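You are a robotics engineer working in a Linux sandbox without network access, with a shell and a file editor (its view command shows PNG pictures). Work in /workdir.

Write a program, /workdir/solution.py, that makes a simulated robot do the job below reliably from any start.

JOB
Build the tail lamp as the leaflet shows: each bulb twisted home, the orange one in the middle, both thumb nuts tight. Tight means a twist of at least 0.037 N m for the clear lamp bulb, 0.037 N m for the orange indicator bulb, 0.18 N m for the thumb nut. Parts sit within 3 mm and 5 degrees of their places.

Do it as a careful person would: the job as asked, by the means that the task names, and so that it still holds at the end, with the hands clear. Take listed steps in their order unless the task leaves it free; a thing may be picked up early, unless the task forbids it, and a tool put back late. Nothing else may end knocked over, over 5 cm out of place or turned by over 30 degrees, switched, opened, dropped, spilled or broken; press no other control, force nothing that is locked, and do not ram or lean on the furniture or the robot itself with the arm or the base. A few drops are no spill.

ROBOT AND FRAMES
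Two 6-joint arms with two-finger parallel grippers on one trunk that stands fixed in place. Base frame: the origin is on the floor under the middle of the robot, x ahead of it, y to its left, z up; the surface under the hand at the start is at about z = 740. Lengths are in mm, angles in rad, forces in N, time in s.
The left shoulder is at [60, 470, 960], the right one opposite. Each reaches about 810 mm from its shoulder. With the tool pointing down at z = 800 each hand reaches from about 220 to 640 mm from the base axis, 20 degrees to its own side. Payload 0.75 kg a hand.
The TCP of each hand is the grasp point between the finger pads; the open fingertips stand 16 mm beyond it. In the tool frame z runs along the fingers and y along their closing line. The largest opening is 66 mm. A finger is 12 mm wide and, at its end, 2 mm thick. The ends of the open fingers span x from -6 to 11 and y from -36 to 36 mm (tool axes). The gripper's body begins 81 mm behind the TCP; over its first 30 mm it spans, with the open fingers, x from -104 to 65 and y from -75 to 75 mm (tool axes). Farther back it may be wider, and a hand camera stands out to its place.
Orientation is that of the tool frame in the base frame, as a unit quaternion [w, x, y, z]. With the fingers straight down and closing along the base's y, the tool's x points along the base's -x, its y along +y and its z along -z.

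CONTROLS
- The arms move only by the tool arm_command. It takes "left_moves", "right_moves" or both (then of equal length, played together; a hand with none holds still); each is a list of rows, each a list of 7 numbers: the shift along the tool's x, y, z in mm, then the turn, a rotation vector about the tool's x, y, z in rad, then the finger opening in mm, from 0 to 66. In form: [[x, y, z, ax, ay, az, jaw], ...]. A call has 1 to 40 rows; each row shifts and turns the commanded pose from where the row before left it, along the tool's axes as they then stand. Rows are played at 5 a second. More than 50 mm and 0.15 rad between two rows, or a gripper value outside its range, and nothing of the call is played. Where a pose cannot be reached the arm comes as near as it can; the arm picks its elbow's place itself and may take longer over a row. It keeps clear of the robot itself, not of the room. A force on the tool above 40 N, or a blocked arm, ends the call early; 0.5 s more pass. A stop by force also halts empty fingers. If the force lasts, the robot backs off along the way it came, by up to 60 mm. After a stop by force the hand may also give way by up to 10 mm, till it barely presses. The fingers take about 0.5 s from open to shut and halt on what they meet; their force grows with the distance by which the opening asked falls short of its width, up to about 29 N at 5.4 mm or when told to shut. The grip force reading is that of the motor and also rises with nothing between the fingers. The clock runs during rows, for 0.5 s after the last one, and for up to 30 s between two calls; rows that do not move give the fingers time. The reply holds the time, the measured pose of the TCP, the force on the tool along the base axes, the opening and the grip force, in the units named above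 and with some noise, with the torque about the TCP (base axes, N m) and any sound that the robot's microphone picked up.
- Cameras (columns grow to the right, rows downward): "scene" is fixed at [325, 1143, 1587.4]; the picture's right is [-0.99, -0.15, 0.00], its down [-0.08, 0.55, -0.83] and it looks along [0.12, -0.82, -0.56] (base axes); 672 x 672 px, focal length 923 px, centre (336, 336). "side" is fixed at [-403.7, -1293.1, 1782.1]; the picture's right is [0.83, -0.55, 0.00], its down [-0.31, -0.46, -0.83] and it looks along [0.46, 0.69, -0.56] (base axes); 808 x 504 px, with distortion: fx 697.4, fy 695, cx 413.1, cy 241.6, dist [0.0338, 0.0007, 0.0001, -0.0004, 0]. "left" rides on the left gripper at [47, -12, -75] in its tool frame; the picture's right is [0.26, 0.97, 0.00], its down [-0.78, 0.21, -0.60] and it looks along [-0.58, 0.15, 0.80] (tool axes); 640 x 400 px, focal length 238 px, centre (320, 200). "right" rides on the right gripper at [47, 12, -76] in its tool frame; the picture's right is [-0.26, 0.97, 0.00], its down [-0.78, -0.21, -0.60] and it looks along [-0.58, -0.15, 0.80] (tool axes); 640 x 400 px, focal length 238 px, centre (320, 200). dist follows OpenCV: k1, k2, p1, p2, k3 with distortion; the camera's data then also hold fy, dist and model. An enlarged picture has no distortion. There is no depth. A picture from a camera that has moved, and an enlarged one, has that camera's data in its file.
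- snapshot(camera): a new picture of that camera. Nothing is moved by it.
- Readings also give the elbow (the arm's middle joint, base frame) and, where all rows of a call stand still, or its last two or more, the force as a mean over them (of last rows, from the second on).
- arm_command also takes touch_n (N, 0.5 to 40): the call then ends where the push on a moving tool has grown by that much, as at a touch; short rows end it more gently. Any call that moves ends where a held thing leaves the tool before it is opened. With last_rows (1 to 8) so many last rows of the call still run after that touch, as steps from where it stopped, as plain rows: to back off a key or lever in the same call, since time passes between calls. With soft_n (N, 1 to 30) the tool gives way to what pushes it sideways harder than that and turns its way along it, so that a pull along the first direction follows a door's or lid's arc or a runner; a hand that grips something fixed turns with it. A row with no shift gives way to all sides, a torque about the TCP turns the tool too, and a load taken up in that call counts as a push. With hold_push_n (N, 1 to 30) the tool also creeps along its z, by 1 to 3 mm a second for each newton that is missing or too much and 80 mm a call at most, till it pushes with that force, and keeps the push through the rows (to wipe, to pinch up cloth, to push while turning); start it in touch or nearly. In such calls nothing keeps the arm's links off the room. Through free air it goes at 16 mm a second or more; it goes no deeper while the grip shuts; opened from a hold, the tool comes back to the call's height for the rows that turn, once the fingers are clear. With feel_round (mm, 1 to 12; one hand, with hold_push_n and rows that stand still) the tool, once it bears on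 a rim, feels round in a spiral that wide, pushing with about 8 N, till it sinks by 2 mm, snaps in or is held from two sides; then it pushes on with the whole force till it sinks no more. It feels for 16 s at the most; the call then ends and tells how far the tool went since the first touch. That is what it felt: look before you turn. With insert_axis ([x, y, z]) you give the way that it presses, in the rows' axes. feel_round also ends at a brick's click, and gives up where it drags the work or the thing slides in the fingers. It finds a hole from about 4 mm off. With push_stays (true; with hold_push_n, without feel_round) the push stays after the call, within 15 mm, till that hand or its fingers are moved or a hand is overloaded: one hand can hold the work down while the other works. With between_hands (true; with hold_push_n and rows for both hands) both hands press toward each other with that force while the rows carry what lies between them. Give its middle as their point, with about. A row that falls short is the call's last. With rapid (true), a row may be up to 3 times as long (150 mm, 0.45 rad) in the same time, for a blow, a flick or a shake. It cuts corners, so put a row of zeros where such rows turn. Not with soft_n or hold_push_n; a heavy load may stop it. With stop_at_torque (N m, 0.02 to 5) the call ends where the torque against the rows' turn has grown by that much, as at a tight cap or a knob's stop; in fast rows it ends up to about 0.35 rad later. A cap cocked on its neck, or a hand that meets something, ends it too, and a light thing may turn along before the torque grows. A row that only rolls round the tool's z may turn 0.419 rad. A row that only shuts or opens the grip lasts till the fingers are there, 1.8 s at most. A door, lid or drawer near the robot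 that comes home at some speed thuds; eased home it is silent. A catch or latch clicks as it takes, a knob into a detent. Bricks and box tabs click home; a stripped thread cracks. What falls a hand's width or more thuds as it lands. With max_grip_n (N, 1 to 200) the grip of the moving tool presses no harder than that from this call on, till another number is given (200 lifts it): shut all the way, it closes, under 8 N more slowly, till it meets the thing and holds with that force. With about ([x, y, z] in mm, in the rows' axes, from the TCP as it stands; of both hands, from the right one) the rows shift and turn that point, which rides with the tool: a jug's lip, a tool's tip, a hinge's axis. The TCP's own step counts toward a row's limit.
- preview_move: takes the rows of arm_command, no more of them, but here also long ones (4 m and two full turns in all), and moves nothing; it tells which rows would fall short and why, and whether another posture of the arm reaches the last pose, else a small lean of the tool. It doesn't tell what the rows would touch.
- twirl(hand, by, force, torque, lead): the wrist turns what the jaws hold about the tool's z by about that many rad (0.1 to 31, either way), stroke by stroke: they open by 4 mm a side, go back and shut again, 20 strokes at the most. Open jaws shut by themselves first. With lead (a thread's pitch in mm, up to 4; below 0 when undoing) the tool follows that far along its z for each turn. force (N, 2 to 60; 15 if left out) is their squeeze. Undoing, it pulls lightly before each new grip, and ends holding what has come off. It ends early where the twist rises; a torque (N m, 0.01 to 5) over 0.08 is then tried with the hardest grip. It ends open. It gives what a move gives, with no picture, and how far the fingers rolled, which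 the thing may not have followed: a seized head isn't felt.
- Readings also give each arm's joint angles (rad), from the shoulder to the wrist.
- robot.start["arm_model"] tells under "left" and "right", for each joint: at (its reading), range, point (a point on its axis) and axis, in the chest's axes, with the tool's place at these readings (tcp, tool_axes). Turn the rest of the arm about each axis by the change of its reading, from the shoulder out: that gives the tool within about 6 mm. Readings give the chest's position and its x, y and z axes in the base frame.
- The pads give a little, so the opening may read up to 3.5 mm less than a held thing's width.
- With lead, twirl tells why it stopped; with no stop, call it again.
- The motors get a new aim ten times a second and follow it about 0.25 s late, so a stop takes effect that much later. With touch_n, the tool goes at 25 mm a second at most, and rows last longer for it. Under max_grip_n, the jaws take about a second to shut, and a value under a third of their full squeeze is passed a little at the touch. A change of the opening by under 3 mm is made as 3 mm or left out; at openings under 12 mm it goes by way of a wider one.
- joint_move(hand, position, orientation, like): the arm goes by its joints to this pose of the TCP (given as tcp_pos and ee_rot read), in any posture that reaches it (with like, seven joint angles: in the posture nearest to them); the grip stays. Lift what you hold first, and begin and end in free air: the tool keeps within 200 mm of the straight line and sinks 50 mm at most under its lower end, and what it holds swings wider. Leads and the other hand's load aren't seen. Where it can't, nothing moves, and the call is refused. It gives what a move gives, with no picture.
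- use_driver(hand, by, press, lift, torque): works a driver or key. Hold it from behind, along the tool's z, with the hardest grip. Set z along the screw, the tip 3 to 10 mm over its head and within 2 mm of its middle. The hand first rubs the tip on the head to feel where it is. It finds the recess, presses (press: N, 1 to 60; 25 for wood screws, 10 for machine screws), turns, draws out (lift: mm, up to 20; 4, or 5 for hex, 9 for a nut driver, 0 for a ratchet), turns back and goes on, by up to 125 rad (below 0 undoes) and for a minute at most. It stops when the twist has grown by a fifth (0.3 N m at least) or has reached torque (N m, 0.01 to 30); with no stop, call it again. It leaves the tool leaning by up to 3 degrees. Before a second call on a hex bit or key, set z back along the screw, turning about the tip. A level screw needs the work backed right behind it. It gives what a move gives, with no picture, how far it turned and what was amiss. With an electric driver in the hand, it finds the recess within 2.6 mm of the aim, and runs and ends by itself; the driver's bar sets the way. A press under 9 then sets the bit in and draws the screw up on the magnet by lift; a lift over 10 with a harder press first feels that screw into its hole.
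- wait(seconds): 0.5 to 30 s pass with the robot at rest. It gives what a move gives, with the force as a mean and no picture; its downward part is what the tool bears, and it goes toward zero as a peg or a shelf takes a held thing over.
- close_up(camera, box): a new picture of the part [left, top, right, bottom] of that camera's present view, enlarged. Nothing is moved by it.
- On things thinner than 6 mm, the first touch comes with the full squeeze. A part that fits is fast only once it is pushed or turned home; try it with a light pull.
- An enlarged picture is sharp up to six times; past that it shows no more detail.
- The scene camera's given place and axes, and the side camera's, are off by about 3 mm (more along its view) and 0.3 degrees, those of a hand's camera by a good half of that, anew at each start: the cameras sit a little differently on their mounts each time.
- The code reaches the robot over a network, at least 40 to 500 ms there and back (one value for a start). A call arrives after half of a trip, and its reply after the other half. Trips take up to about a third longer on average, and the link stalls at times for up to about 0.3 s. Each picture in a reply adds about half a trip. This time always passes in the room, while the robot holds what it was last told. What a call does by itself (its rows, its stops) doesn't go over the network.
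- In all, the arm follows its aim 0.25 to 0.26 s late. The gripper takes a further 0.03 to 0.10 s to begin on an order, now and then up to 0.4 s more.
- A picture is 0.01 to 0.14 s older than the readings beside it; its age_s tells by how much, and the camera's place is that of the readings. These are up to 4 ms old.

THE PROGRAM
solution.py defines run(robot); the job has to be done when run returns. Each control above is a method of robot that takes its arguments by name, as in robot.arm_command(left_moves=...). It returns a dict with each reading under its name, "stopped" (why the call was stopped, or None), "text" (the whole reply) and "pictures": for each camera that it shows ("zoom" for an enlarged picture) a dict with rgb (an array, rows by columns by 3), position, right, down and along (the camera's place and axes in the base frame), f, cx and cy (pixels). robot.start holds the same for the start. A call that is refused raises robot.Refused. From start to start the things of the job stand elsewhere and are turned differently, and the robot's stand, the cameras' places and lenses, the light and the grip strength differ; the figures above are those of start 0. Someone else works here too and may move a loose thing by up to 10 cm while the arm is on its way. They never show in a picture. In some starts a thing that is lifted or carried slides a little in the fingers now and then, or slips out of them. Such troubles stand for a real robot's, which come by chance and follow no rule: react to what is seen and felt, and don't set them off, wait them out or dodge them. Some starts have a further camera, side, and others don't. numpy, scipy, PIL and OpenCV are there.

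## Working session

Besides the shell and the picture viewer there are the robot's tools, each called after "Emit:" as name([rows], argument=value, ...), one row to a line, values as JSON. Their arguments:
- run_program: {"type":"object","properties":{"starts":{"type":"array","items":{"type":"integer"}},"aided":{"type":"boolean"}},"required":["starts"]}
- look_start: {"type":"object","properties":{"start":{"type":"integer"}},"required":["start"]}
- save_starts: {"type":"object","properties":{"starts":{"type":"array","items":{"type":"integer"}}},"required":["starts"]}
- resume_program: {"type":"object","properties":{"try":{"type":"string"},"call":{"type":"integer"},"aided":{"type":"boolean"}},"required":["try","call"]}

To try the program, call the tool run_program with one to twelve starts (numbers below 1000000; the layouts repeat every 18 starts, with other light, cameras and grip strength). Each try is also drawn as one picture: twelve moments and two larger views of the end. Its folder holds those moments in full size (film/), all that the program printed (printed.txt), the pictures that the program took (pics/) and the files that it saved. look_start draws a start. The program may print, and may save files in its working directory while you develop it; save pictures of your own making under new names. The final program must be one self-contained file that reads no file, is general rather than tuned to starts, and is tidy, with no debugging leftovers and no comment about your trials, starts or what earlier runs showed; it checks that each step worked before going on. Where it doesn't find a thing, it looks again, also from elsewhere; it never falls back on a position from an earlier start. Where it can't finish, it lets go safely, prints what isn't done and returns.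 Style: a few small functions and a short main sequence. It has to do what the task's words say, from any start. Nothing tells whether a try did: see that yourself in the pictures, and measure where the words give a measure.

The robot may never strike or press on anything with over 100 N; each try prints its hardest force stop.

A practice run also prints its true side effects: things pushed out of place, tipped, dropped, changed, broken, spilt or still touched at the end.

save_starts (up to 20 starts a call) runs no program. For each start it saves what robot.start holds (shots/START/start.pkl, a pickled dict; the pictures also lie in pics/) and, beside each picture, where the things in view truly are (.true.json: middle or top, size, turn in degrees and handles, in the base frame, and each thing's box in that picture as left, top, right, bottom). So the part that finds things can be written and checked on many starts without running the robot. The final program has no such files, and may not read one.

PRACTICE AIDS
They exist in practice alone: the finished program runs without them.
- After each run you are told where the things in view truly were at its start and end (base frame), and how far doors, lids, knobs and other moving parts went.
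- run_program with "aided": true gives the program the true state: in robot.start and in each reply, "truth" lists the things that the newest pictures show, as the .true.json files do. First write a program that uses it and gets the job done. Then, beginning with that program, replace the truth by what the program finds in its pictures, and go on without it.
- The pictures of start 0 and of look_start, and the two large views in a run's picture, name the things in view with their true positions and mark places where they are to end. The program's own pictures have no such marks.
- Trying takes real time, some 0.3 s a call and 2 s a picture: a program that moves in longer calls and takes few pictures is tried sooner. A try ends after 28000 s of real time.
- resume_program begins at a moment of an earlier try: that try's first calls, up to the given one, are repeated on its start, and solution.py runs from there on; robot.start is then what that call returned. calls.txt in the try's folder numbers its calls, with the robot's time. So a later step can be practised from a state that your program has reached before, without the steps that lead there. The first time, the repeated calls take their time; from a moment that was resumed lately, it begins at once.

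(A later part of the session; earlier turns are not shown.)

```bash
cd /workdir && wc -l src/*.py dev/*.py && cat dev/mk.sh
```

```text
    94 src/a_geom.py
   165 src/b_shapes.py
   152 src/c_vision.py
   242 src/d_arm.py
   171 src/e_plan.py
    65 src/f_cal.py
    28 src/g_find.py
    63 dev/base0.py
    17 dev/e1.py
    41 dev/e2.py
    15 dev/e3.py
    13 dev/e4.py
    23 dev/e5.py
    10 dev/e6.py
    46 dev/h0.py
   917 dev/lib.py
    75 dev/vis0.py
    73 dev/x0.py
    36 dev/x1.py
     9 dev/x10.py
     3 dev/x11.py
     7 dev/x12.py
    10 dev/x13.py
     7 dev/x14.py
    35 dev/x2.py
    12 dev/x3.py
    51 dev/x4.py
    16 dev/x5.py
     5 dev/x6.py
    16 dev/x7.py
    14 dev/x8.py
    14 dev/x9.py
  2445 total
#!/bin/bash
cd /workdir; cat src/*.py > dev/lib.py; cp dev/lib.py solution.py
for f in "$@"; do
 if [[ $f == *.pkl ]]; then echo "STATE='$(base64 -w0 $f)'" >> solution.py; else cat $f >> solution.py; fi
done
python3 -m py_compile solution.py
```

```bash
cd /workdir && cat src/a_geom.py src/b_shapes.py
```

```text
"""Builds the tail lamp: bulbs, lenses, bezel and thumb nuts, in the leaflet's order.

Poses are 4 x 4 matrices in the base frame; lengths are in mm and angles in rad.
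"""
import itertools

import cv2
import numpy as np
from scipy import fft
from scipy.spatial.transform import Rotation

TABLE = 740.0
X, Y, Z = np.eye(3)
DOWN = np.diag([-1.0, 1.0, -1.0, 1.0])
DEG = np.pi / 180


class Trouble(Exception):
    """A step did not work out; the message says what was seen or felt."""


# ---------------------------------------------------------------- geometry

def unit(v):
    return v / np.maximum(np.linalg.norm(v, axis=-1, keepdims=True), 1e-12)


def pose(rotation, position):
    T = np.eye(4)
    T[:3, :3], T[:3, 3] = rotation, position
    return T


def shift(x, y, z):
    return pose(np.eye(3), (x, y, z))


def turn(vector):
    return pose(cv2.Rodrigues(np.asarray(vector, float))[0], 0)


def twist(step):
    """The pose that a shift and a rotation vector, six numbers, stand for."""
    return shift(*step[:3]) @ turn(step[3:])


def untwist(T):
    return np.r_[T[:3, 3], Rotation.from_matrix(T[:3, :3]).as_rotvec()]


def inverse(T):
    return pose(T[:3, :3].T, -T[:3, :3].T @ T[:3, 3])


def apply(T, points):
    return np.asarray(points, float) @ T[:3, :3].T + T[:3, 3]


def spread(poses, points):
    """The points, placed at each of many poses."""
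    return points @ np.swapaxes(poses[..., :3, :3], -1, -2) + poses[..., None, :3, 3]


def flat(x, y, yaw, height=0.0):
    """The pose of a thing that stands level, at a height above the table."""
    return shift(x, y, TABLE + height) @ turn(Z * yaw)


def yaws(count):
    return np.array([turn(Z * 2 * np.pi * k / count) for k in range(count)])


def about(point, rotation):
    return shift(*point) @ rotation @ shift(*-np.asarray(point))


def yaw_of(T):
    return np.arctan2(T[1, 0], T[0, 0])


def angle_between(a, b):
    return np.arctan2(np.linalg.norm(np.cross(a, b)), np.dot(a, b))


def swing(a, b):
    """The shortest turn that takes the direction a to the direction b."""
    return turn(unit(np.cross(a, b)) * angle_between(a, b))


def gap(A, B):
    """Level distance between two poses."""
    return np.linalg.norm(A[:2, 3] - B[:2, 3])


# ---------------------------------------------------------------- the parts' shapes

PITCH = 67.8
DECK = 20.0
POCKET_FLOOR = 15.0
STUD_X = 135.0
STUD_TOP = 45.5
BEZEL_TOP = 8.3
LENS_TOP = 44.0
NUT_TOP = 16.0
GLASS_RADIUS = 13.2
BULB_FOOT = 35.0
BULB_LEAN = 80 * DEG


def square(half, x=0.0):
    return np.array([[x - half, -half], [x + half, -half], [x + half, half], [x - half, half]])


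def circle(radius, x=0.0, sides=36):
    t = np.arange(sides) * 2 * np.pi / sides
    return np.c_[np.cos(t), np.sin(t)] * radius / np.cos(np.pi / sides) + [x, 0]


def mirrored(quarter):
    q = np.array(quarter, float)
    return np.r_[q, q[::-1] * [-1, 1], -q, q[::-1] * [1, -1]]


def lattice(low, high, step):
    """Points on the surface of a box."""
    lines = [np.linspace(a, b, int(np.ceil((b - a) / step)) + 1) for a, b in zip(low, high)]
    points = np.array(list(itertools.product(*lines)))
    return points[np.any((points == low) | (points == high), axis=1)]


def rim(polygon, z, facing=0, step=4.0):
    """Edge samples along a level polygon: point, tangent and the normals of the two faces.

    With facing +1 or -1 it is a wall's upper or lower edge, which counts only where it is
    part of the outline; with 0 it is a line that shows from everywhere.
    """
    samples = []
    for a, b in zip(polygon, np.roll(polygon, -1, axis=0)):
        along = unit(np.r_[b - a, 0])
        wall = np.cross(along, Z)
        count = max(1, int(np.linalg.norm(b - a) / step))
        for t in (np.arange(count) + 0.5) / count:
            samples.append([[*(a + t * (b - a)), z], along, wall, facing * Z if facing else -wall / 2])
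    return np.array(samples)


def walls(polygon, low, high):
    return np.r_[rim(polygon, high, 1), rim(polygon, low, -1)]


def stacked(section, profile):
    """The corners of a convex solid whose section has, at each height, the given size."""
    return np.array([[x, y, z] for z, size in profile for x, y in section(size)])


def silhouette(solids, eye, step):
    """Points along the outline of some convex solids as the eye sees them, and their outward normals."""
    depth = np.linalg.norm(eye)
    axes = swing(Z, -eye / depth + 1e-6)[:3, :3]
    hulls, points, normals = [], [], []
    for solid in solids:
        local = (solid - eye) @ axes
        seen = local[:, :2] * depth / local[:, 2:]
        order = cv2.convexHull(seen.astype(np.float32), returnPoints=False)[:, 0]
        hulls.append(np.c_[solid, seen][np.r_[order, order[0]]])
    for hull in hulls:
        length = np.r_[0, np.cumsum(np.linalg.norm(np.diff(hull[:, 3:], axis=0), axis=1))]
        behind, ahead = (np.stack([np.interp(np.arange(0, length[-1] - step, step) + d, length, c) for c in hull.T], 1)
                         for d in (0, step / 2))
        point, shows = (behind + ahead) / 2, np.ones(len(ahead), bool)
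        for other in (other[:, 3:] for other in hulls if other is not hull):
            inward = np.diff(other, axis=0) @ [[0, 1], [-1, 0]]
            shows &= np.any(point[:, 3:] @ inward.T < np.sum(other[1:] * inward, 1), axis=1)
        points.append(point[shows, :3])
        normals.append(unit(np.cross((ahead - behind)[shows, :3], points[-1] - eye)))
    return points, normals


class Shape:
    """The edges by which a part is seen: fixed lines, and the outline of convex solids."""

    def __init__(self, lines=(), solids=(), step=1.5, dark=False):
        self.lines = np.concatenate([np.empty((0, 4, 3)), *lines])
        self.solids, self.step, self.dark = solids, step, dark

    def outline(self, eye):
        """The edge points that show from the eye, and their outward normals."""
        point, along, face_a, face_b = self.lines.transpose(1, 0, 2)
        ray = eye - point
        shows = (np.sum(face_a * ray, 1) > 0) != (np.sum(face_b * ray, 1) > 0)
        normal = unit(np.cross(along, ray))
        normal *= np.sign(np.sum(normal * (face_a + face_b), 1))[:, None]
        points, normals = silhouette(self.solids, eye, self.step)
        return np.concatenate([point[shows], *points]), np.concatenate([normal[shows], *normals])


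HOUSING_PLAN = mirrored([[151, 21.1], [102, 38.1]])
BEZEL_PLAN = mirrored([[151, 21.1], [126.3, 21.1], [101.7, 38.1]])
POCKETS = [square(32.3, k * PITCH)[::-1] for k in (-1, 0, 1)]
WINDOWS = [square(29.3, k * PITCH)[::-1] for k in (-1, 0, 1)]
EYELETS = [circle(4.7, k * STUD_X, 12)[::-1] for k in (-1, 1)]
RINGS = [edge + 5.05 * k for k in range(4) for edge in (3.1, 6.2)]
GLASS = [(GLASS_RADIUS * np.sin(a), GLASS_RADIUS * np.cos(a)) for a in np.arange(-20, 91, 10) * DEG]

HOUSING = Shape([walls(HOUSING_PLAN, 0, DECK), *(walls(p, POCKET_FLOOR, DECK) for p in POCKETS)], dark=True)
BEZEL = Shape([walls(p, 0, BEZEL_TOP) for p in [BEZEL_PLAN, *WINDOWS, *EYELETS]], dark=True)
BLOCK = Shape([rim(mirrored([[80, 24]]), 17), *(rim(circle(8.75, k * 55, 12), 17) for k in (-1, 0, 1))])
NUT = Shape([rim(circle(4.2, sides=18), NUT_TOP)], [stacked(circle, [(5, 13.7), (NUT_TOP, 13.7)])])
STUD = Shape([rim(circle(2.5, sides=12), STUD_TOP)], [stacked(circle, [(30, 4), (44, 4), (STUD_TOP, 2.5)])], 1)
LAMP = Shape([rim(HOUSING_PLAN, 0, -1), rim(BEZEL_PLAN, 30, 1)], dark=True)
LENS = Shape([rim(square(25.6), LENS_TOP, step=3), *(rim(circle(r, sides=int(1.5 * r) + 4), 44.4, step=9) for r in RINGS)],
             [stacked(square, [(0, 31.6), (4.5, 31.6)]), stacked(square, [(0, 28.6), (41, 27.8), (LENS_TOP, 25.6)])], 2)
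BULB = Shape(solids=[stacked(circle, [(-BULB_FOOT, 5.5), (-33, 7.6), (-12, 7.6)]), stacked(circle, [(-14.5, 7.6), *GLASS])])

PAD = shift(2, 0, 8)
LYING = shift(0, 0, GLASS_RADIUS) @ turn(Y * BULB_LEAN)


def grips(places, leans):
    """Tool poses with the pads at each place, closing along its y and leaning about it by so many degrees."""
    return np.array([place @ turn(Y * lean * DEG) @ DOWN @ inverse(PAD) for place in places for lean in leans])


class Kind:
    """What a sort of part looks like, how much room it takes and how it can be held.

    level is the height of its clearest edges, and it looks the same from `folds` sides.
    """

    def __init__(self, shape, boxes, level, folds, holds=np.empty((0, 4, 4)), width=0.0, squeeze=200, resting=np.eye(4)):
        self.shape, self.level, self.folds, self.resting = shape, level, folds, resting
        self.boxes = [lattice(low, high, 25) for low, high in boxes]
        self.points = np.concatenate(self.boxes)
        self.radius = np.linalg.norm(apply(resting, self.points)[:, :2], axis=1).max()
        self.turns = np.arange(0, 2 * np.pi / folds, 4.5 / self.radius)
        self.sides = yaws(folds) if folds > 1 else yaws(26)[[0, 1, -1]]
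        self.holds, self.width, self.squeeze = inverse(resting) @ holds, width, squeeze


LEANS = (-36, -27, -18, -9, 0, 9, 18, 27, 35)
STUDS = [((x - 4, -4, 0), (x + 4, 4, STUD_TOP)) for x in (-STUD_X, STUD_X)]
BARS = [S @ turn(Z * np.pi / 2) @ shift(0, PITCH / 2, 11.5) @ F for S in yaws(2) for F in yaws(2)]

HOUSINGS = Kind(HOUSING, [((-115, -38, 0), (115, 38, DECK)), ((-168, -28, 0), (151, 28, DECK)), *STUDS], 18, 2)
BLOCKS = Kind(BLOCK, [((-80, -24, 0), (80, 24, 17))], 17, 2)
BEZELS = Kind(BEZEL, [((-115, -38, 0), (115, 38, BEZEL_TOP)), ((-151, -21, 0), (151, 21, BEZEL_TOP))], 6, 2,
              grips(BARS, LEANS), 8.8)
LENSES = Kind(LENS, [((-32, -32, 0), (32, 32, 5)), ((-28, -28, 0), (28, 28, LENS_TOP))], 42, 4,
              grips([shift(0, 0, 28)], LEANS), 56.5, 20)
NUTS = Kind(NUT, [((-13, -13, 0), (13, 13, NUT_TOP))], NUT_TOP, 24, grips([shift(0, 0, 12)], LEANS), 27.5, 20)
BULBS = Kind(BULB, [((-13, -13, -13), (13, 13, 13)), ((-8, -8, -BULB_FOOT), (8, 8, 0))], 11, 1,
             grips(shift(0, 0, GLASS_RADIUS + 1) @ yaws(2), (-52, -44, *LEANS, 41)), 26.0, 15, LYING)


class Part:
    def __init__(self, name, kind, T):
        self.name, self.kind, self.pose = name, kind, T
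```

```bash
cd /workdir && cat src/c_vision.py src/d_arm.py
```

```text
# ---------------------------------------------------------------- pictures

LEVEL = (3, 3, 0.3, 0.003, 0.003, 0.1)
LOOSE = (20, 20, 20, 0.1, 0.1, 0.1)


def sample(image, uv):
    uv = (uv if uv.ndim == 3 else uv[:, None]).astype(np.float32)
    if not uv.size:
        return np.zeros(uv.shape[:2] + image.shape[2:], np.float32)
    return cv2.remap(image, uv[..., 0], uv[..., 1], cv2.INTER_LINEAR, borderMode=cv2.BORDER_CONSTANT)


def stated_camera(picture):
    axes = np.stack([picture["right"], picture["down"], picture["along"]], 1)
    return pose(Rotation.from_matrix(axes).as_matrix(), picture["position"])


class View:
    """A picture with the pose of its camera and a mask of the pixels that can be used."""

    def __init__(self, picture, camera):
        self.camera, self.f = camera, picture["f"]
        self.centre = np.array([picture["cx"], picture["cy"]]) - 0.5
        self.image = cv2.GaussianBlur(picture["rgb"].astype(np.float32), (0, 0), 1.0)
        self.free = np.zeros(self.image.shape[:2], np.float32)
        self.free[3:-3, 3:-3] = 1
        steps = (self.image[:, 1:] - self.image[:, :-1])[self.image[:, 1:, 1] > 60]
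        self.grain = 0.15 + np.median(np.sqrt(np.mean(steps ** 2, -1))) if len(steps) else 1.0

    def project(self, points):
        local = apply(inverse(self.camera), points)
        return local[..., :2] / np.maximum(local[..., 2:], 1.0) * self.f + self.centre

    def hide(self, points, margin=3):
        """Masks the picture of a convex thing."""
        hull = cv2.convexHull(np.clip(self.project(points), -2e4, 2e4).astype(np.int32))
        cv2.fillConvexPoly(self.free, hull, 0)
        cv2.polylines(self.free, [hull], True, 0, 2 * margin + 1)

    def colours(self, points):
        """The colours of those of the points that are in view."""
        uv = self.project(points)
        return sample(self.image, uv)[:, 0][sample(self.free, uv)[:, 0] > 0.9]


def seek_edges(view, shape, T, reach):
    """Looks for an edge within reach (mm) of each point of the shape's outline at the pose T.

    Gives the edges' offsets in pixels, the change of these with a twist of T, the range
    that was searched in pixels, and how clear each edge is, from 0 to 1.
    """
    to_camera = inverse(view.camera) @ T
    point, normal = shape.outline(inverse(to_camera)[:3, 3])
    local = apply(to_camera, point)
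    depth = np.maximum(local[:, 2], 1.0)
    across = unit((normal @ to_camera[:3, :3].T)[:, :2])
    span = np.maximum(reach * view.f / depth, 1.5)
    offsets = np.linspace(-1, 1, 41) * span[:, None]
    uv = view.project(apply(T, point))[:, None] + offsets[..., None] * across[:, None]
    seen = (sample(view.free, uv).min(1) > 0.9) & (depth > 20)
    rise = sample(view.image, uv + across[:, None] / 2) - sample(view.image, uv - across[:, None] / 2)
    rise = (rise.mean(2) if shape.dark else np.sqrt(np.mean(rise ** 2, 2))) / view.grain
    before, at, after = rise[:, :-2], rise[:, 1:-1], rise[:, 2:]
    merit = np.sqrt(np.maximum(at, 0)) * (at >= before) * (at > after) * (1 - 0.5 * np.linspace(-1, 1, 39) ** 2)
    best = np.arange(len(point)), merit.argmax(1)
    bend = np.minimum((before - 2 * at + after)[best], -1e-6)
    offset = offsets[:, 1:-1][best] + np.clip((before - after)[best] / bend / 2, -1, 1) * span / 20
    clear = np.clip((at[best] - 2) / 3, 0, 1) * (merit[best] > 0)
    pull = np.c_[across, -np.sum(across * local[:, :2], 1) / depth] * (view.f / depth)[:, None] @ to_camera[:3, :3]
    return offset[seen], np.c_[pull, np.cross(point, pull)][seen], span[seen], clear[seen]


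class Fit:
    """A shape's pose, moved from a guess on to the edges in some views.

    slack holds how far the guess may be off, along and about each axis of the frame.
    """

    def __init__(self, shape, views, guess, slack=LEVEL, reach=4, frame=np.eye(4)):
        axes = np.kron(np.eye(2), (inverse(frame) @ guess)[:3, :3])
        self.pose, prior = guess, axes.T @ np.diag(np.array(slack, float) ** -2) @ axes
        for reach in [r for r in (8, 6, 4, 3, 2, 1.2, 0.8) if r <= reach]:
            found = [seek_edges(view, shape, self.pose, reach) for view in views]
            offset, change, span, clear = map(np.concatenate, zip(*found))
            strayed, step = untwist(inverse(guess) @ self.pose), np.zeros(6)
            for width in (1, 0.6, 0.35, 0.25):
                miss = (offset - change @ step) / span
                weight = clear / (1 + (miss / width) ** 2) ** 2 * (2 / span) ** 2
                self.information = change.T @ (change * weight[:, None])
                step = np.linalg.solve(self.information + prior, change.T @ (weight * offset) - prior @ strayed)
            self.pose = self.pose @ twist(step)
        self.support = np.sum(clear * (np.abs(miss) < 0.5))
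        self.quality = self.support / (len(miss) + 5)


def best_fit(shape, views, guesses, *options):
    return max((Fit(shape, views, T, *options) for T in guesses), key=lambda fit: fit.quality)


class Plan:
    """The edges in some views, laid on to a level grid of 1 mm cells at a height above the table.

    Each edge is a complex number whose angle is twice that of the edge and whose size is 1 at most.
    """

    def __init__(self, views, low, high, height):
        self.low = np.array(low, float)
        shape = [fft.next_fast_len(int(n)) for n in np.subtract(high, low)]
        grid = np.dstack([*(np.indices(shape) + self.low[:, None, None]), np.full(shape, TABLE + height)])
        total, self.seen = np.zeros(shape, np.complex64), np.zeros(shape, np.float32)
        for view in views:
            uv = view.project(grid)
            image = sample(view.image, uv)
            slope = (cv2.Sobel(image, -1, 0, 1) + 1j * cv2.Sobel(image, -1, 1, 0)) / (8 * view.grain)
            ray = grid - view.camera[:3, 3]
            weight = cv2.erode(sample(view.free, uv), np.ones((3, 3))) * (ray[..., 2] ** 2 / np.sum(ray ** 2, -1)) ** 2
            total += weight * np.mean(slope ** 2, -1) / (np.mean(np.abs(slope) ** 2, -1) + 9)
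            self.seen += weight
        self.edges = total / (self.seen + 1e-3)

    def search(self, shape, resting, yaws, count):
        """The best matches of a shape that lies in its resting pose, as (score, pose)."""
        point, normal = shape.outline(apply(inverse(resting), Z * 1e5))
        spectrum, scores = fft.fft2(self.edges), []
        for yaw in yaws:
            T = turn(Z * yaw) @ resting
            template = np.zeros_like(self.edges)
            cell, out = np.round(apply(T, point)).astype(int), normal @ T[:3, :3].T
            np.add.at(template, (cell[:, 0], cell[:, 1]), (out[:, 0] + 1j * out[:, 1]) ** 2 / len(point))
            scores.append(fft.ifft2(spectrum * np.conj(fft.fft2(template))).real)
        best, which, matches = np.max(scores, 0), np.argmax(scores, 0), []
        for _ in range(count):
            i, j = np.unravel_index(best.argmax(), best.shape)
            matches.append((float(best[i, j]), flat(*(self.low + (i, j)), yaws[which[i, j]]) @ resting))
            cv2.circle(best, (int(j), int(i)), 15, -1, -1)
        return matches


def nearest_views(views, point, count=3):
    def remoteness(view):
        return np.linalg.norm((view.camera[:3, 3] - point) * (1, 1, 0.5)) + 1e4 * (not len(view.colours([point])))
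    return sorted(views, key=remoteness)[:count]


def candidates(kind, views, low, high, count, slack=LEVEL, reach=4):
    """Places within a level box where a kind of part may lie, as (score, fit), the likeliest first."""
    matches = Plan(views, low, high, kind.level).search(kind.shape, kind.resting, kind.turns, count)
    fits = [Fit(kind.shape, nearest_views(views, T[:3, 3]), T, slack, reach) for _, T in matches]
    return sorted(((score * fit.quality, fit) for (score, _), fit in zip(matches, fits)), key=lambda found: -found[0])


# ---------------------------------------------------------------- the arms

UPPER_ARM, FOREARM, HAND = 305.85, 300.0, 199.8
OPEN = 66.0

# From the shoulder to the TCP: the part of a twist that each link moves along, its nominal
# length, the joint that turns it, and how far the real arm may differ.
LINKS = [(0, 0, None, 8), (1, 0, None, 8), (2, 0, None, 5), (3, 0, None, .005), (4, 0, None, .005),
         (5, 0, 0, .03), (0, 0, None, 1.5), (4, 0, 1, .01), (2, UPPER_ARM, None, 1.5),
         (3, 0, None, .002), (5, 0, None, .002), (4, 0, 2, .01), (2, FOREARM, None, 1.5),
         (1, 0, None, 1), (5, 0, 3, .07), (0, 0, None, .5), (4, 0, 4, .05), (1, 0, None, .5),
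         (3, 0, None, .002), (5, 0, 5, .07), (2, HAND, None, .2)]
DOUBT = np.r_[[link[3] for link in LINKS], 1.5, 1.5, 2.5, .003, .003, .003]
JOINT_LINKS = [i for i, link in enumerate(LINKS) if link[2] is not None]
JOINT_LOW = np.array([-2.6, -1.5, 0.22, -2.0, 0.25, -2.9])
JOINT_HIGH = np.array([2.6, 1.39, 2.8, 2.0, 2.1, 2.9])
FRICTION_LAG = np.array([.006, .014, .007, .0025, .002, .007])


def chain(shoulder, joints, errors):
    """The TCP's pose, and the pose of each link on the way to it."""
    T, links = shift(*shoulder), []
    for (part, length, joint, _), error in zip(LINKS, errors):
        amount = length + error + (0 if joint is None else joints[joint])
        T = T @ (shift(*np.eye(3)[part] * amount) if part < 3 else turn(np.eye(3)[part - 3] * amount))
        links.append(T)
    return T, links


def link_twists(links, T):
    """How the pose T, in its own axes, moves with each link."""
    local = inverse(T) @ np.array(links)
    part = np.array([link[0] for link in LINKS])
    axis = local[np.arange(len(links)), :3, part % 3]
    turning = (part >= 3)[:, None]
    return np.c_[np.where(turning, np.cross(local[:, :3, 3], axis), axis), axis * turning].T


def damped_solve(J, miss, weights, damping):
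    J = J * np.array(weights)[:, None]
    return np.linalg.solve(J.T @ J + damping ** 2 * np.eye(J.shape[1]), J.T @ (miss * weights))


def nominal_joints(shoulder, T):
    """Joint angles for one pose or many, elbow up; a pose that is too far gives a straight elbow."""
    wrist = T[..., :3, 3] - HAND * T[..., :3, 2] - shoulder
    far = np.clip(np.linalg.norm(wrist, axis=-1), 20, UPPER_ARM + FOREARM - 0.01)
    upper = (np.arccos(unit(wrist)[..., 2])
             - np.arccos((UPPER_ARM ** 2 + far ** 2 - FOREARM ** 2) / (2 * UPPER_ARM * far)))
    elbow = np.arccos((far ** 2 - UPPER_ARM ** 2 - FOREARM ** 2) / (2 * UPPER_ARM * FOREARM))
    level, pitch = unit(wrist * (1, 1, 0)), (upper + elbow)[..., None]
    side, ahead = np.cross(Z, level), level * np.sin(pitch) + Z * np.cos(pitch)
    M = np.stack([np.cross(side, ahead), side, ahead], -2) @ T[..., :3, :3]
    return np.stack([np.arctan2(wrist[..., 1], wrist[..., 0]), upper, elbow, np.arctan2(M[..., 1, 2], M[..., 0, 2]),
                     np.arccos(np.clip(M[..., 2, 2], -1, 1)), np.arctan2(M[..., 2, 1], -M[..., 2, 0])], -1)


def finger(jaw, side):
    """Points along the edges of one finger, in the tool frame."""
    sections = ((-4, 9, 16, 2), (-7, 12, 8, 5), (-11, 15, -2, 10), (-15, 18, -13, 15), (-19, 21, -25, 21),
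                (-25, 27, -40, 27), (-29, 27, -55, 27))
    return np.array([[x, side * (jaw / 2 + y), z] for *xs, z, thick in sections for x in xs for y in (0, thick)])


GRIPPER_BODY = np.r_[lattice((-21, -76, -98), (21, 76, -70), 28), lattice((-119, -24, -135), (-85, 24, -92), 48),
                     lattice((-85, -24, -135), (-25, 24, -100), 48), lattice((42, -24, -92), (63, 24, -68), 24)]


class Arm:
    """One arm. Its methods take and give true poses; `errors` links them to the readings."""

    def __init__(self, robot, side):
        self.robot, self.side = robot, side
        self.outward = 1 if side == "left" else -1
        self.shoulder = np.add(robot.start["chest position"], robot.start["arm_model"][side]["point"][1])
        self.errors = np.zeros(len(DOUBT))
        self.jaw, self.load, self.in_hand = OPEN, None, np.eye(4)
        self.lag = self.trail = np.zeros(6)
        self.note(robot.start, halted=True)
        self.mount = inverse(self.reading) @ stated_camera(robot.start["pictures"][side])

    def note(self, reply, halted):
        """Takes in new readings, and keeps track of how far friction holds each joint back."""
        w, x, y, z = reply[self.side + "_ee_rot"]
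        self.reading = pose(Rotation.from_quat([x, y, z, w]).as_matrix(), reply[self.side + "_tcp_pos"])
        self.width, self.reply = reply[self.side + "_width"], reply
        if halted:
            self.aim = self.reading
        trail = nominal_joints(self.shoulder, self.aim) - nominal_joints(self.shoulder, self.reading)
        self.lag, self.trail = np.clip(self.lag + trail - self.trail, -FRICTION_LAG, FRICTION_LAG), trail

    @property
    def tcp(self):
        return chain(self.shoulder, nominal_joints(self.shoulder, self.reading), self.errors)[0]

    @property
    def eye(self):
        """The hand camera's true pose in the tool frame."""
        return self.mount @ twist(self.errors[-6:])

    def as_read(self, T):
        """The reading at which the TCP is truly at T."""
        joints = self.joints(T)
        for _ in range(3):
            there, links = chain(self.shoulder, joints, self.errors)
            joints = joints + damped_solve(link_twists(links, there)[:, JOINT_LINKS], untwist(inverse(there) @ T),
                                           [1, 1, 1, 100, 100, 100], 12)
        return chain(self.shoulder, joints, 0 * self.errors)[0]

    def joints(self, poses):
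        """Nearly the joint readings at true poses."""
        return nominal_joints(self.shoulder + self.errors[:3], poses) - self.errors[JOINT_LINKS]

    def strain(self, poses):
        """A cost that grows toward the joints' limits and is infinite beyond them."""
        joints = self.joints(poses)
        room = np.minimum(joints - JOINT_LOW, JOINT_HIGH - joints)
        return np.where(room > 0, 3 * np.exp(-np.abs(room) / 0.2), np.inf).sum(-1)

    def bulk(self, jaw=None, loaded=True):
        """Points on the gripper and on what it holds, in the tool frame."""
        jaw = max(self.jaw, self.width) if jaw is None else jaw
        load = [apply(self.in_hand, self.load.kind.points)] if self.load and loaded else []
        return np.concatenate([finger(jaw, -1), finger(jaw, 1), GRIPPER_BODY, *load])

    def rows_needed(self, aim, step):
        move = untwist(inverse(self.aim) @ aim)
        return int(max(np.linalg.norm(move[:3]) / step, np.linalg.norm(move[3:]) / 0.14)) + 1

    def rows_to(self, aim, count):
        """Rows that take the commanded pose straight to a new one."""
        move, self.aim = untwist(inverse(self.aim) @ aim) / count, aim
        return [[*map(float, move[:3] @ turn(move[3:] * i)[:3, :3]), *map(float, move[3:]), float(self.jaw)]
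                for i in range(count)]

    def miss(self, T):
        """The shift and turn that take the load, or else the TCP, to where it is with the tool at T."""
        now, wanted = self.tcp @ self.in_hand, T @ self.in_hand
        return np.r_[wanted[:3, 3] - now[:3, 3], untwist(wanted @ inverse(now))[3:]]

    def corrected_aim(self, miss):
        """The commanded pose that makes up for a miss; the wrist, which has least friction, does the fine part."""
        now, links = chain(self.shoulder, nominal_joints(self.shoulder, self.reading), self.errors)
        J = link_twists(links, shift(*(now @ self.in_hand)[:3, 3]))[:, JOINT_LINKS]
        step = damped_solve(J, miss, [1, 1, 1, 100, 100, 100], 20)
        step[:3] *= np.abs(step[:3]) * np.linalg.norm(J[:3, :3], axis=0) > 1
        step[3:] = damped_solve(J[:, 3:], miss - J[:, :3] @ step[:3], [1, 1, 0.2, 20, 20, 60], 5)
        way = np.clip(step / 0.003, -1, 1)
        take_up = np.maximum((0.7 * FRICTION_LAG * way - self.lag) * np.sign(way), 0) * way
        joints = nominal_joints(self.shoulder, self.aim) + 0.85 * step + take_up - 0.5 * self.lag * (step == 0)
        return chain(self.shoulder, joints, 0 * self.errors)[0]

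    def look(self, at=None, zoom=1.0):
        """A view from the hand camera, enlarged round a point, with the fingers masked."""
        if zoom == 1:
            picture = self.robot.snapshot(camera=self.side)["pictures"][self.side]
        else:
            whole = View(self.robot.start["pictures"][self.side], self.tcp @ self.eye)
            picture = enlarged(self.robot, self.side, whole, at, zoom)
        self.reading = stated_camera(picture) @ inverse(self.mount)
        view = View(picture, self.tcp @ self.eye)
        for side in (-1, 1):
            view.hide(apply(self.tcp, finger(self.width, side)), int(4 * zoom))
        return view


def enlarged(robot, camera, whole, at, zoom):
    size = np.array(whole.free.shape[::-1])
    half = size / zoom / 2
    middle = np.clip(whole.project(at), half, size - half)
    box = [int(round(v)) for v in (*(middle - half), *(middle + half))]
    return robot.close_up(camera=camera, box=box)["pictures"]["zoom"]


def drive(aims, step=25.0, rest=2, **options):
    """Takes one arm or both through commanded poses, in step. Tells why they were stopped, if they were."""
    arms, rows = list(aims), {arm: [] for arm in aims}
    for stage in zip(*aims.values()):
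        count = max(arm.rows_needed(aim, step) for arm, aim in zip(arms, stage))
        for arm, aim in zip(arms, stage):
            rows[arm] += arm.rows_to(aim, count)
    for arm in arms:
        rows[arm] += [[0, 0, 0, 0, 0, 0, float(arm.jaw)]] * rest
    for first in range(0, len(rows[arms[0]]), 40):
        moves = {arm.side + "_moves": rows[arm][first:first + 40] for arm in arms}
        reply = arms[0].robot.arm_command(**moves, **options)
        for arm in arms:
            arm.note(reply, halted=reply["stopped"])
        if reply["stopped"]:
            return reply["stopped"]
    return None


def check(arms, stopped):
    for arm in arms:
        if arm.load and arm.width < arm.load.kind.width / 3 and arm.width < 3:
            raise Trouble(f"the {arm.load.name} slipped out of the fingers")
    if stopped:
        raise Trouble(stopped)


def follow(paths, step=25.0, **options):
    """Moves one arm or both through true poses."""
    check(paths, drive({arm: map(arm.as_read, path) for arm, path in paths.items()}, step, **options))


def correct(misses):
    check(misses, drive({arm: [arm.corrected_aim(miss)] for arm, miss in misses.items()}))


def settle(goals, across=1.0, height=1.5, tries=12):
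    """Corrects what friction and sag leave, until the hands are this near their goals."""
    for _ in range(tries):
        misses = {arm: arm.miss(T) for arm, T in goals.items()}
        misses = {arm: np.r_[np.clip(miss[:3], -6, 6), miss[3:]] for arm, miss in misses.items()
                  if np.hypot(*miss[:2]) > across or abs(miss[2]) > height or abs(miss[5]) > across / 60
                  or np.hypot(*miss[3:5]) > 0.025}
        if not misses:
            return True
        correct(misses)
    return False


def lower(goals, step=3.0, patience=3):
    """Goes straight down toward the goals until something bears the hands. Tells how far above them they are."""
    stalls = dict.fromkeys(goals, 0)
    above = {arm: -arm.miss(T)[2] for arm, T in goals.items()}
    while going := [arm for arm in goals if stalls[arm] < patience and above[arm] > 0.5]:
        correct({arm: np.maximum(arm.miss(goals[arm]), [-9, -9, -step, -1, -1, -1]) for arm in going})
        for arm in going:
            now = -arm.miss(goals[arm])[2]
            stalls[arm] = stalls[arm] + 1 if now > above[arm] - 0.7 else 0
            above[arm] = min(now, above[arm])
    return max(-arm.miss(T)[2] for arm, T in goals.items())


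def set_jaws(arms, jaw, **options):
    for arm in arms:
        arm.jaw = jaw
    drive(dict.fromkeys(arms, []), rest=2, **options)
```

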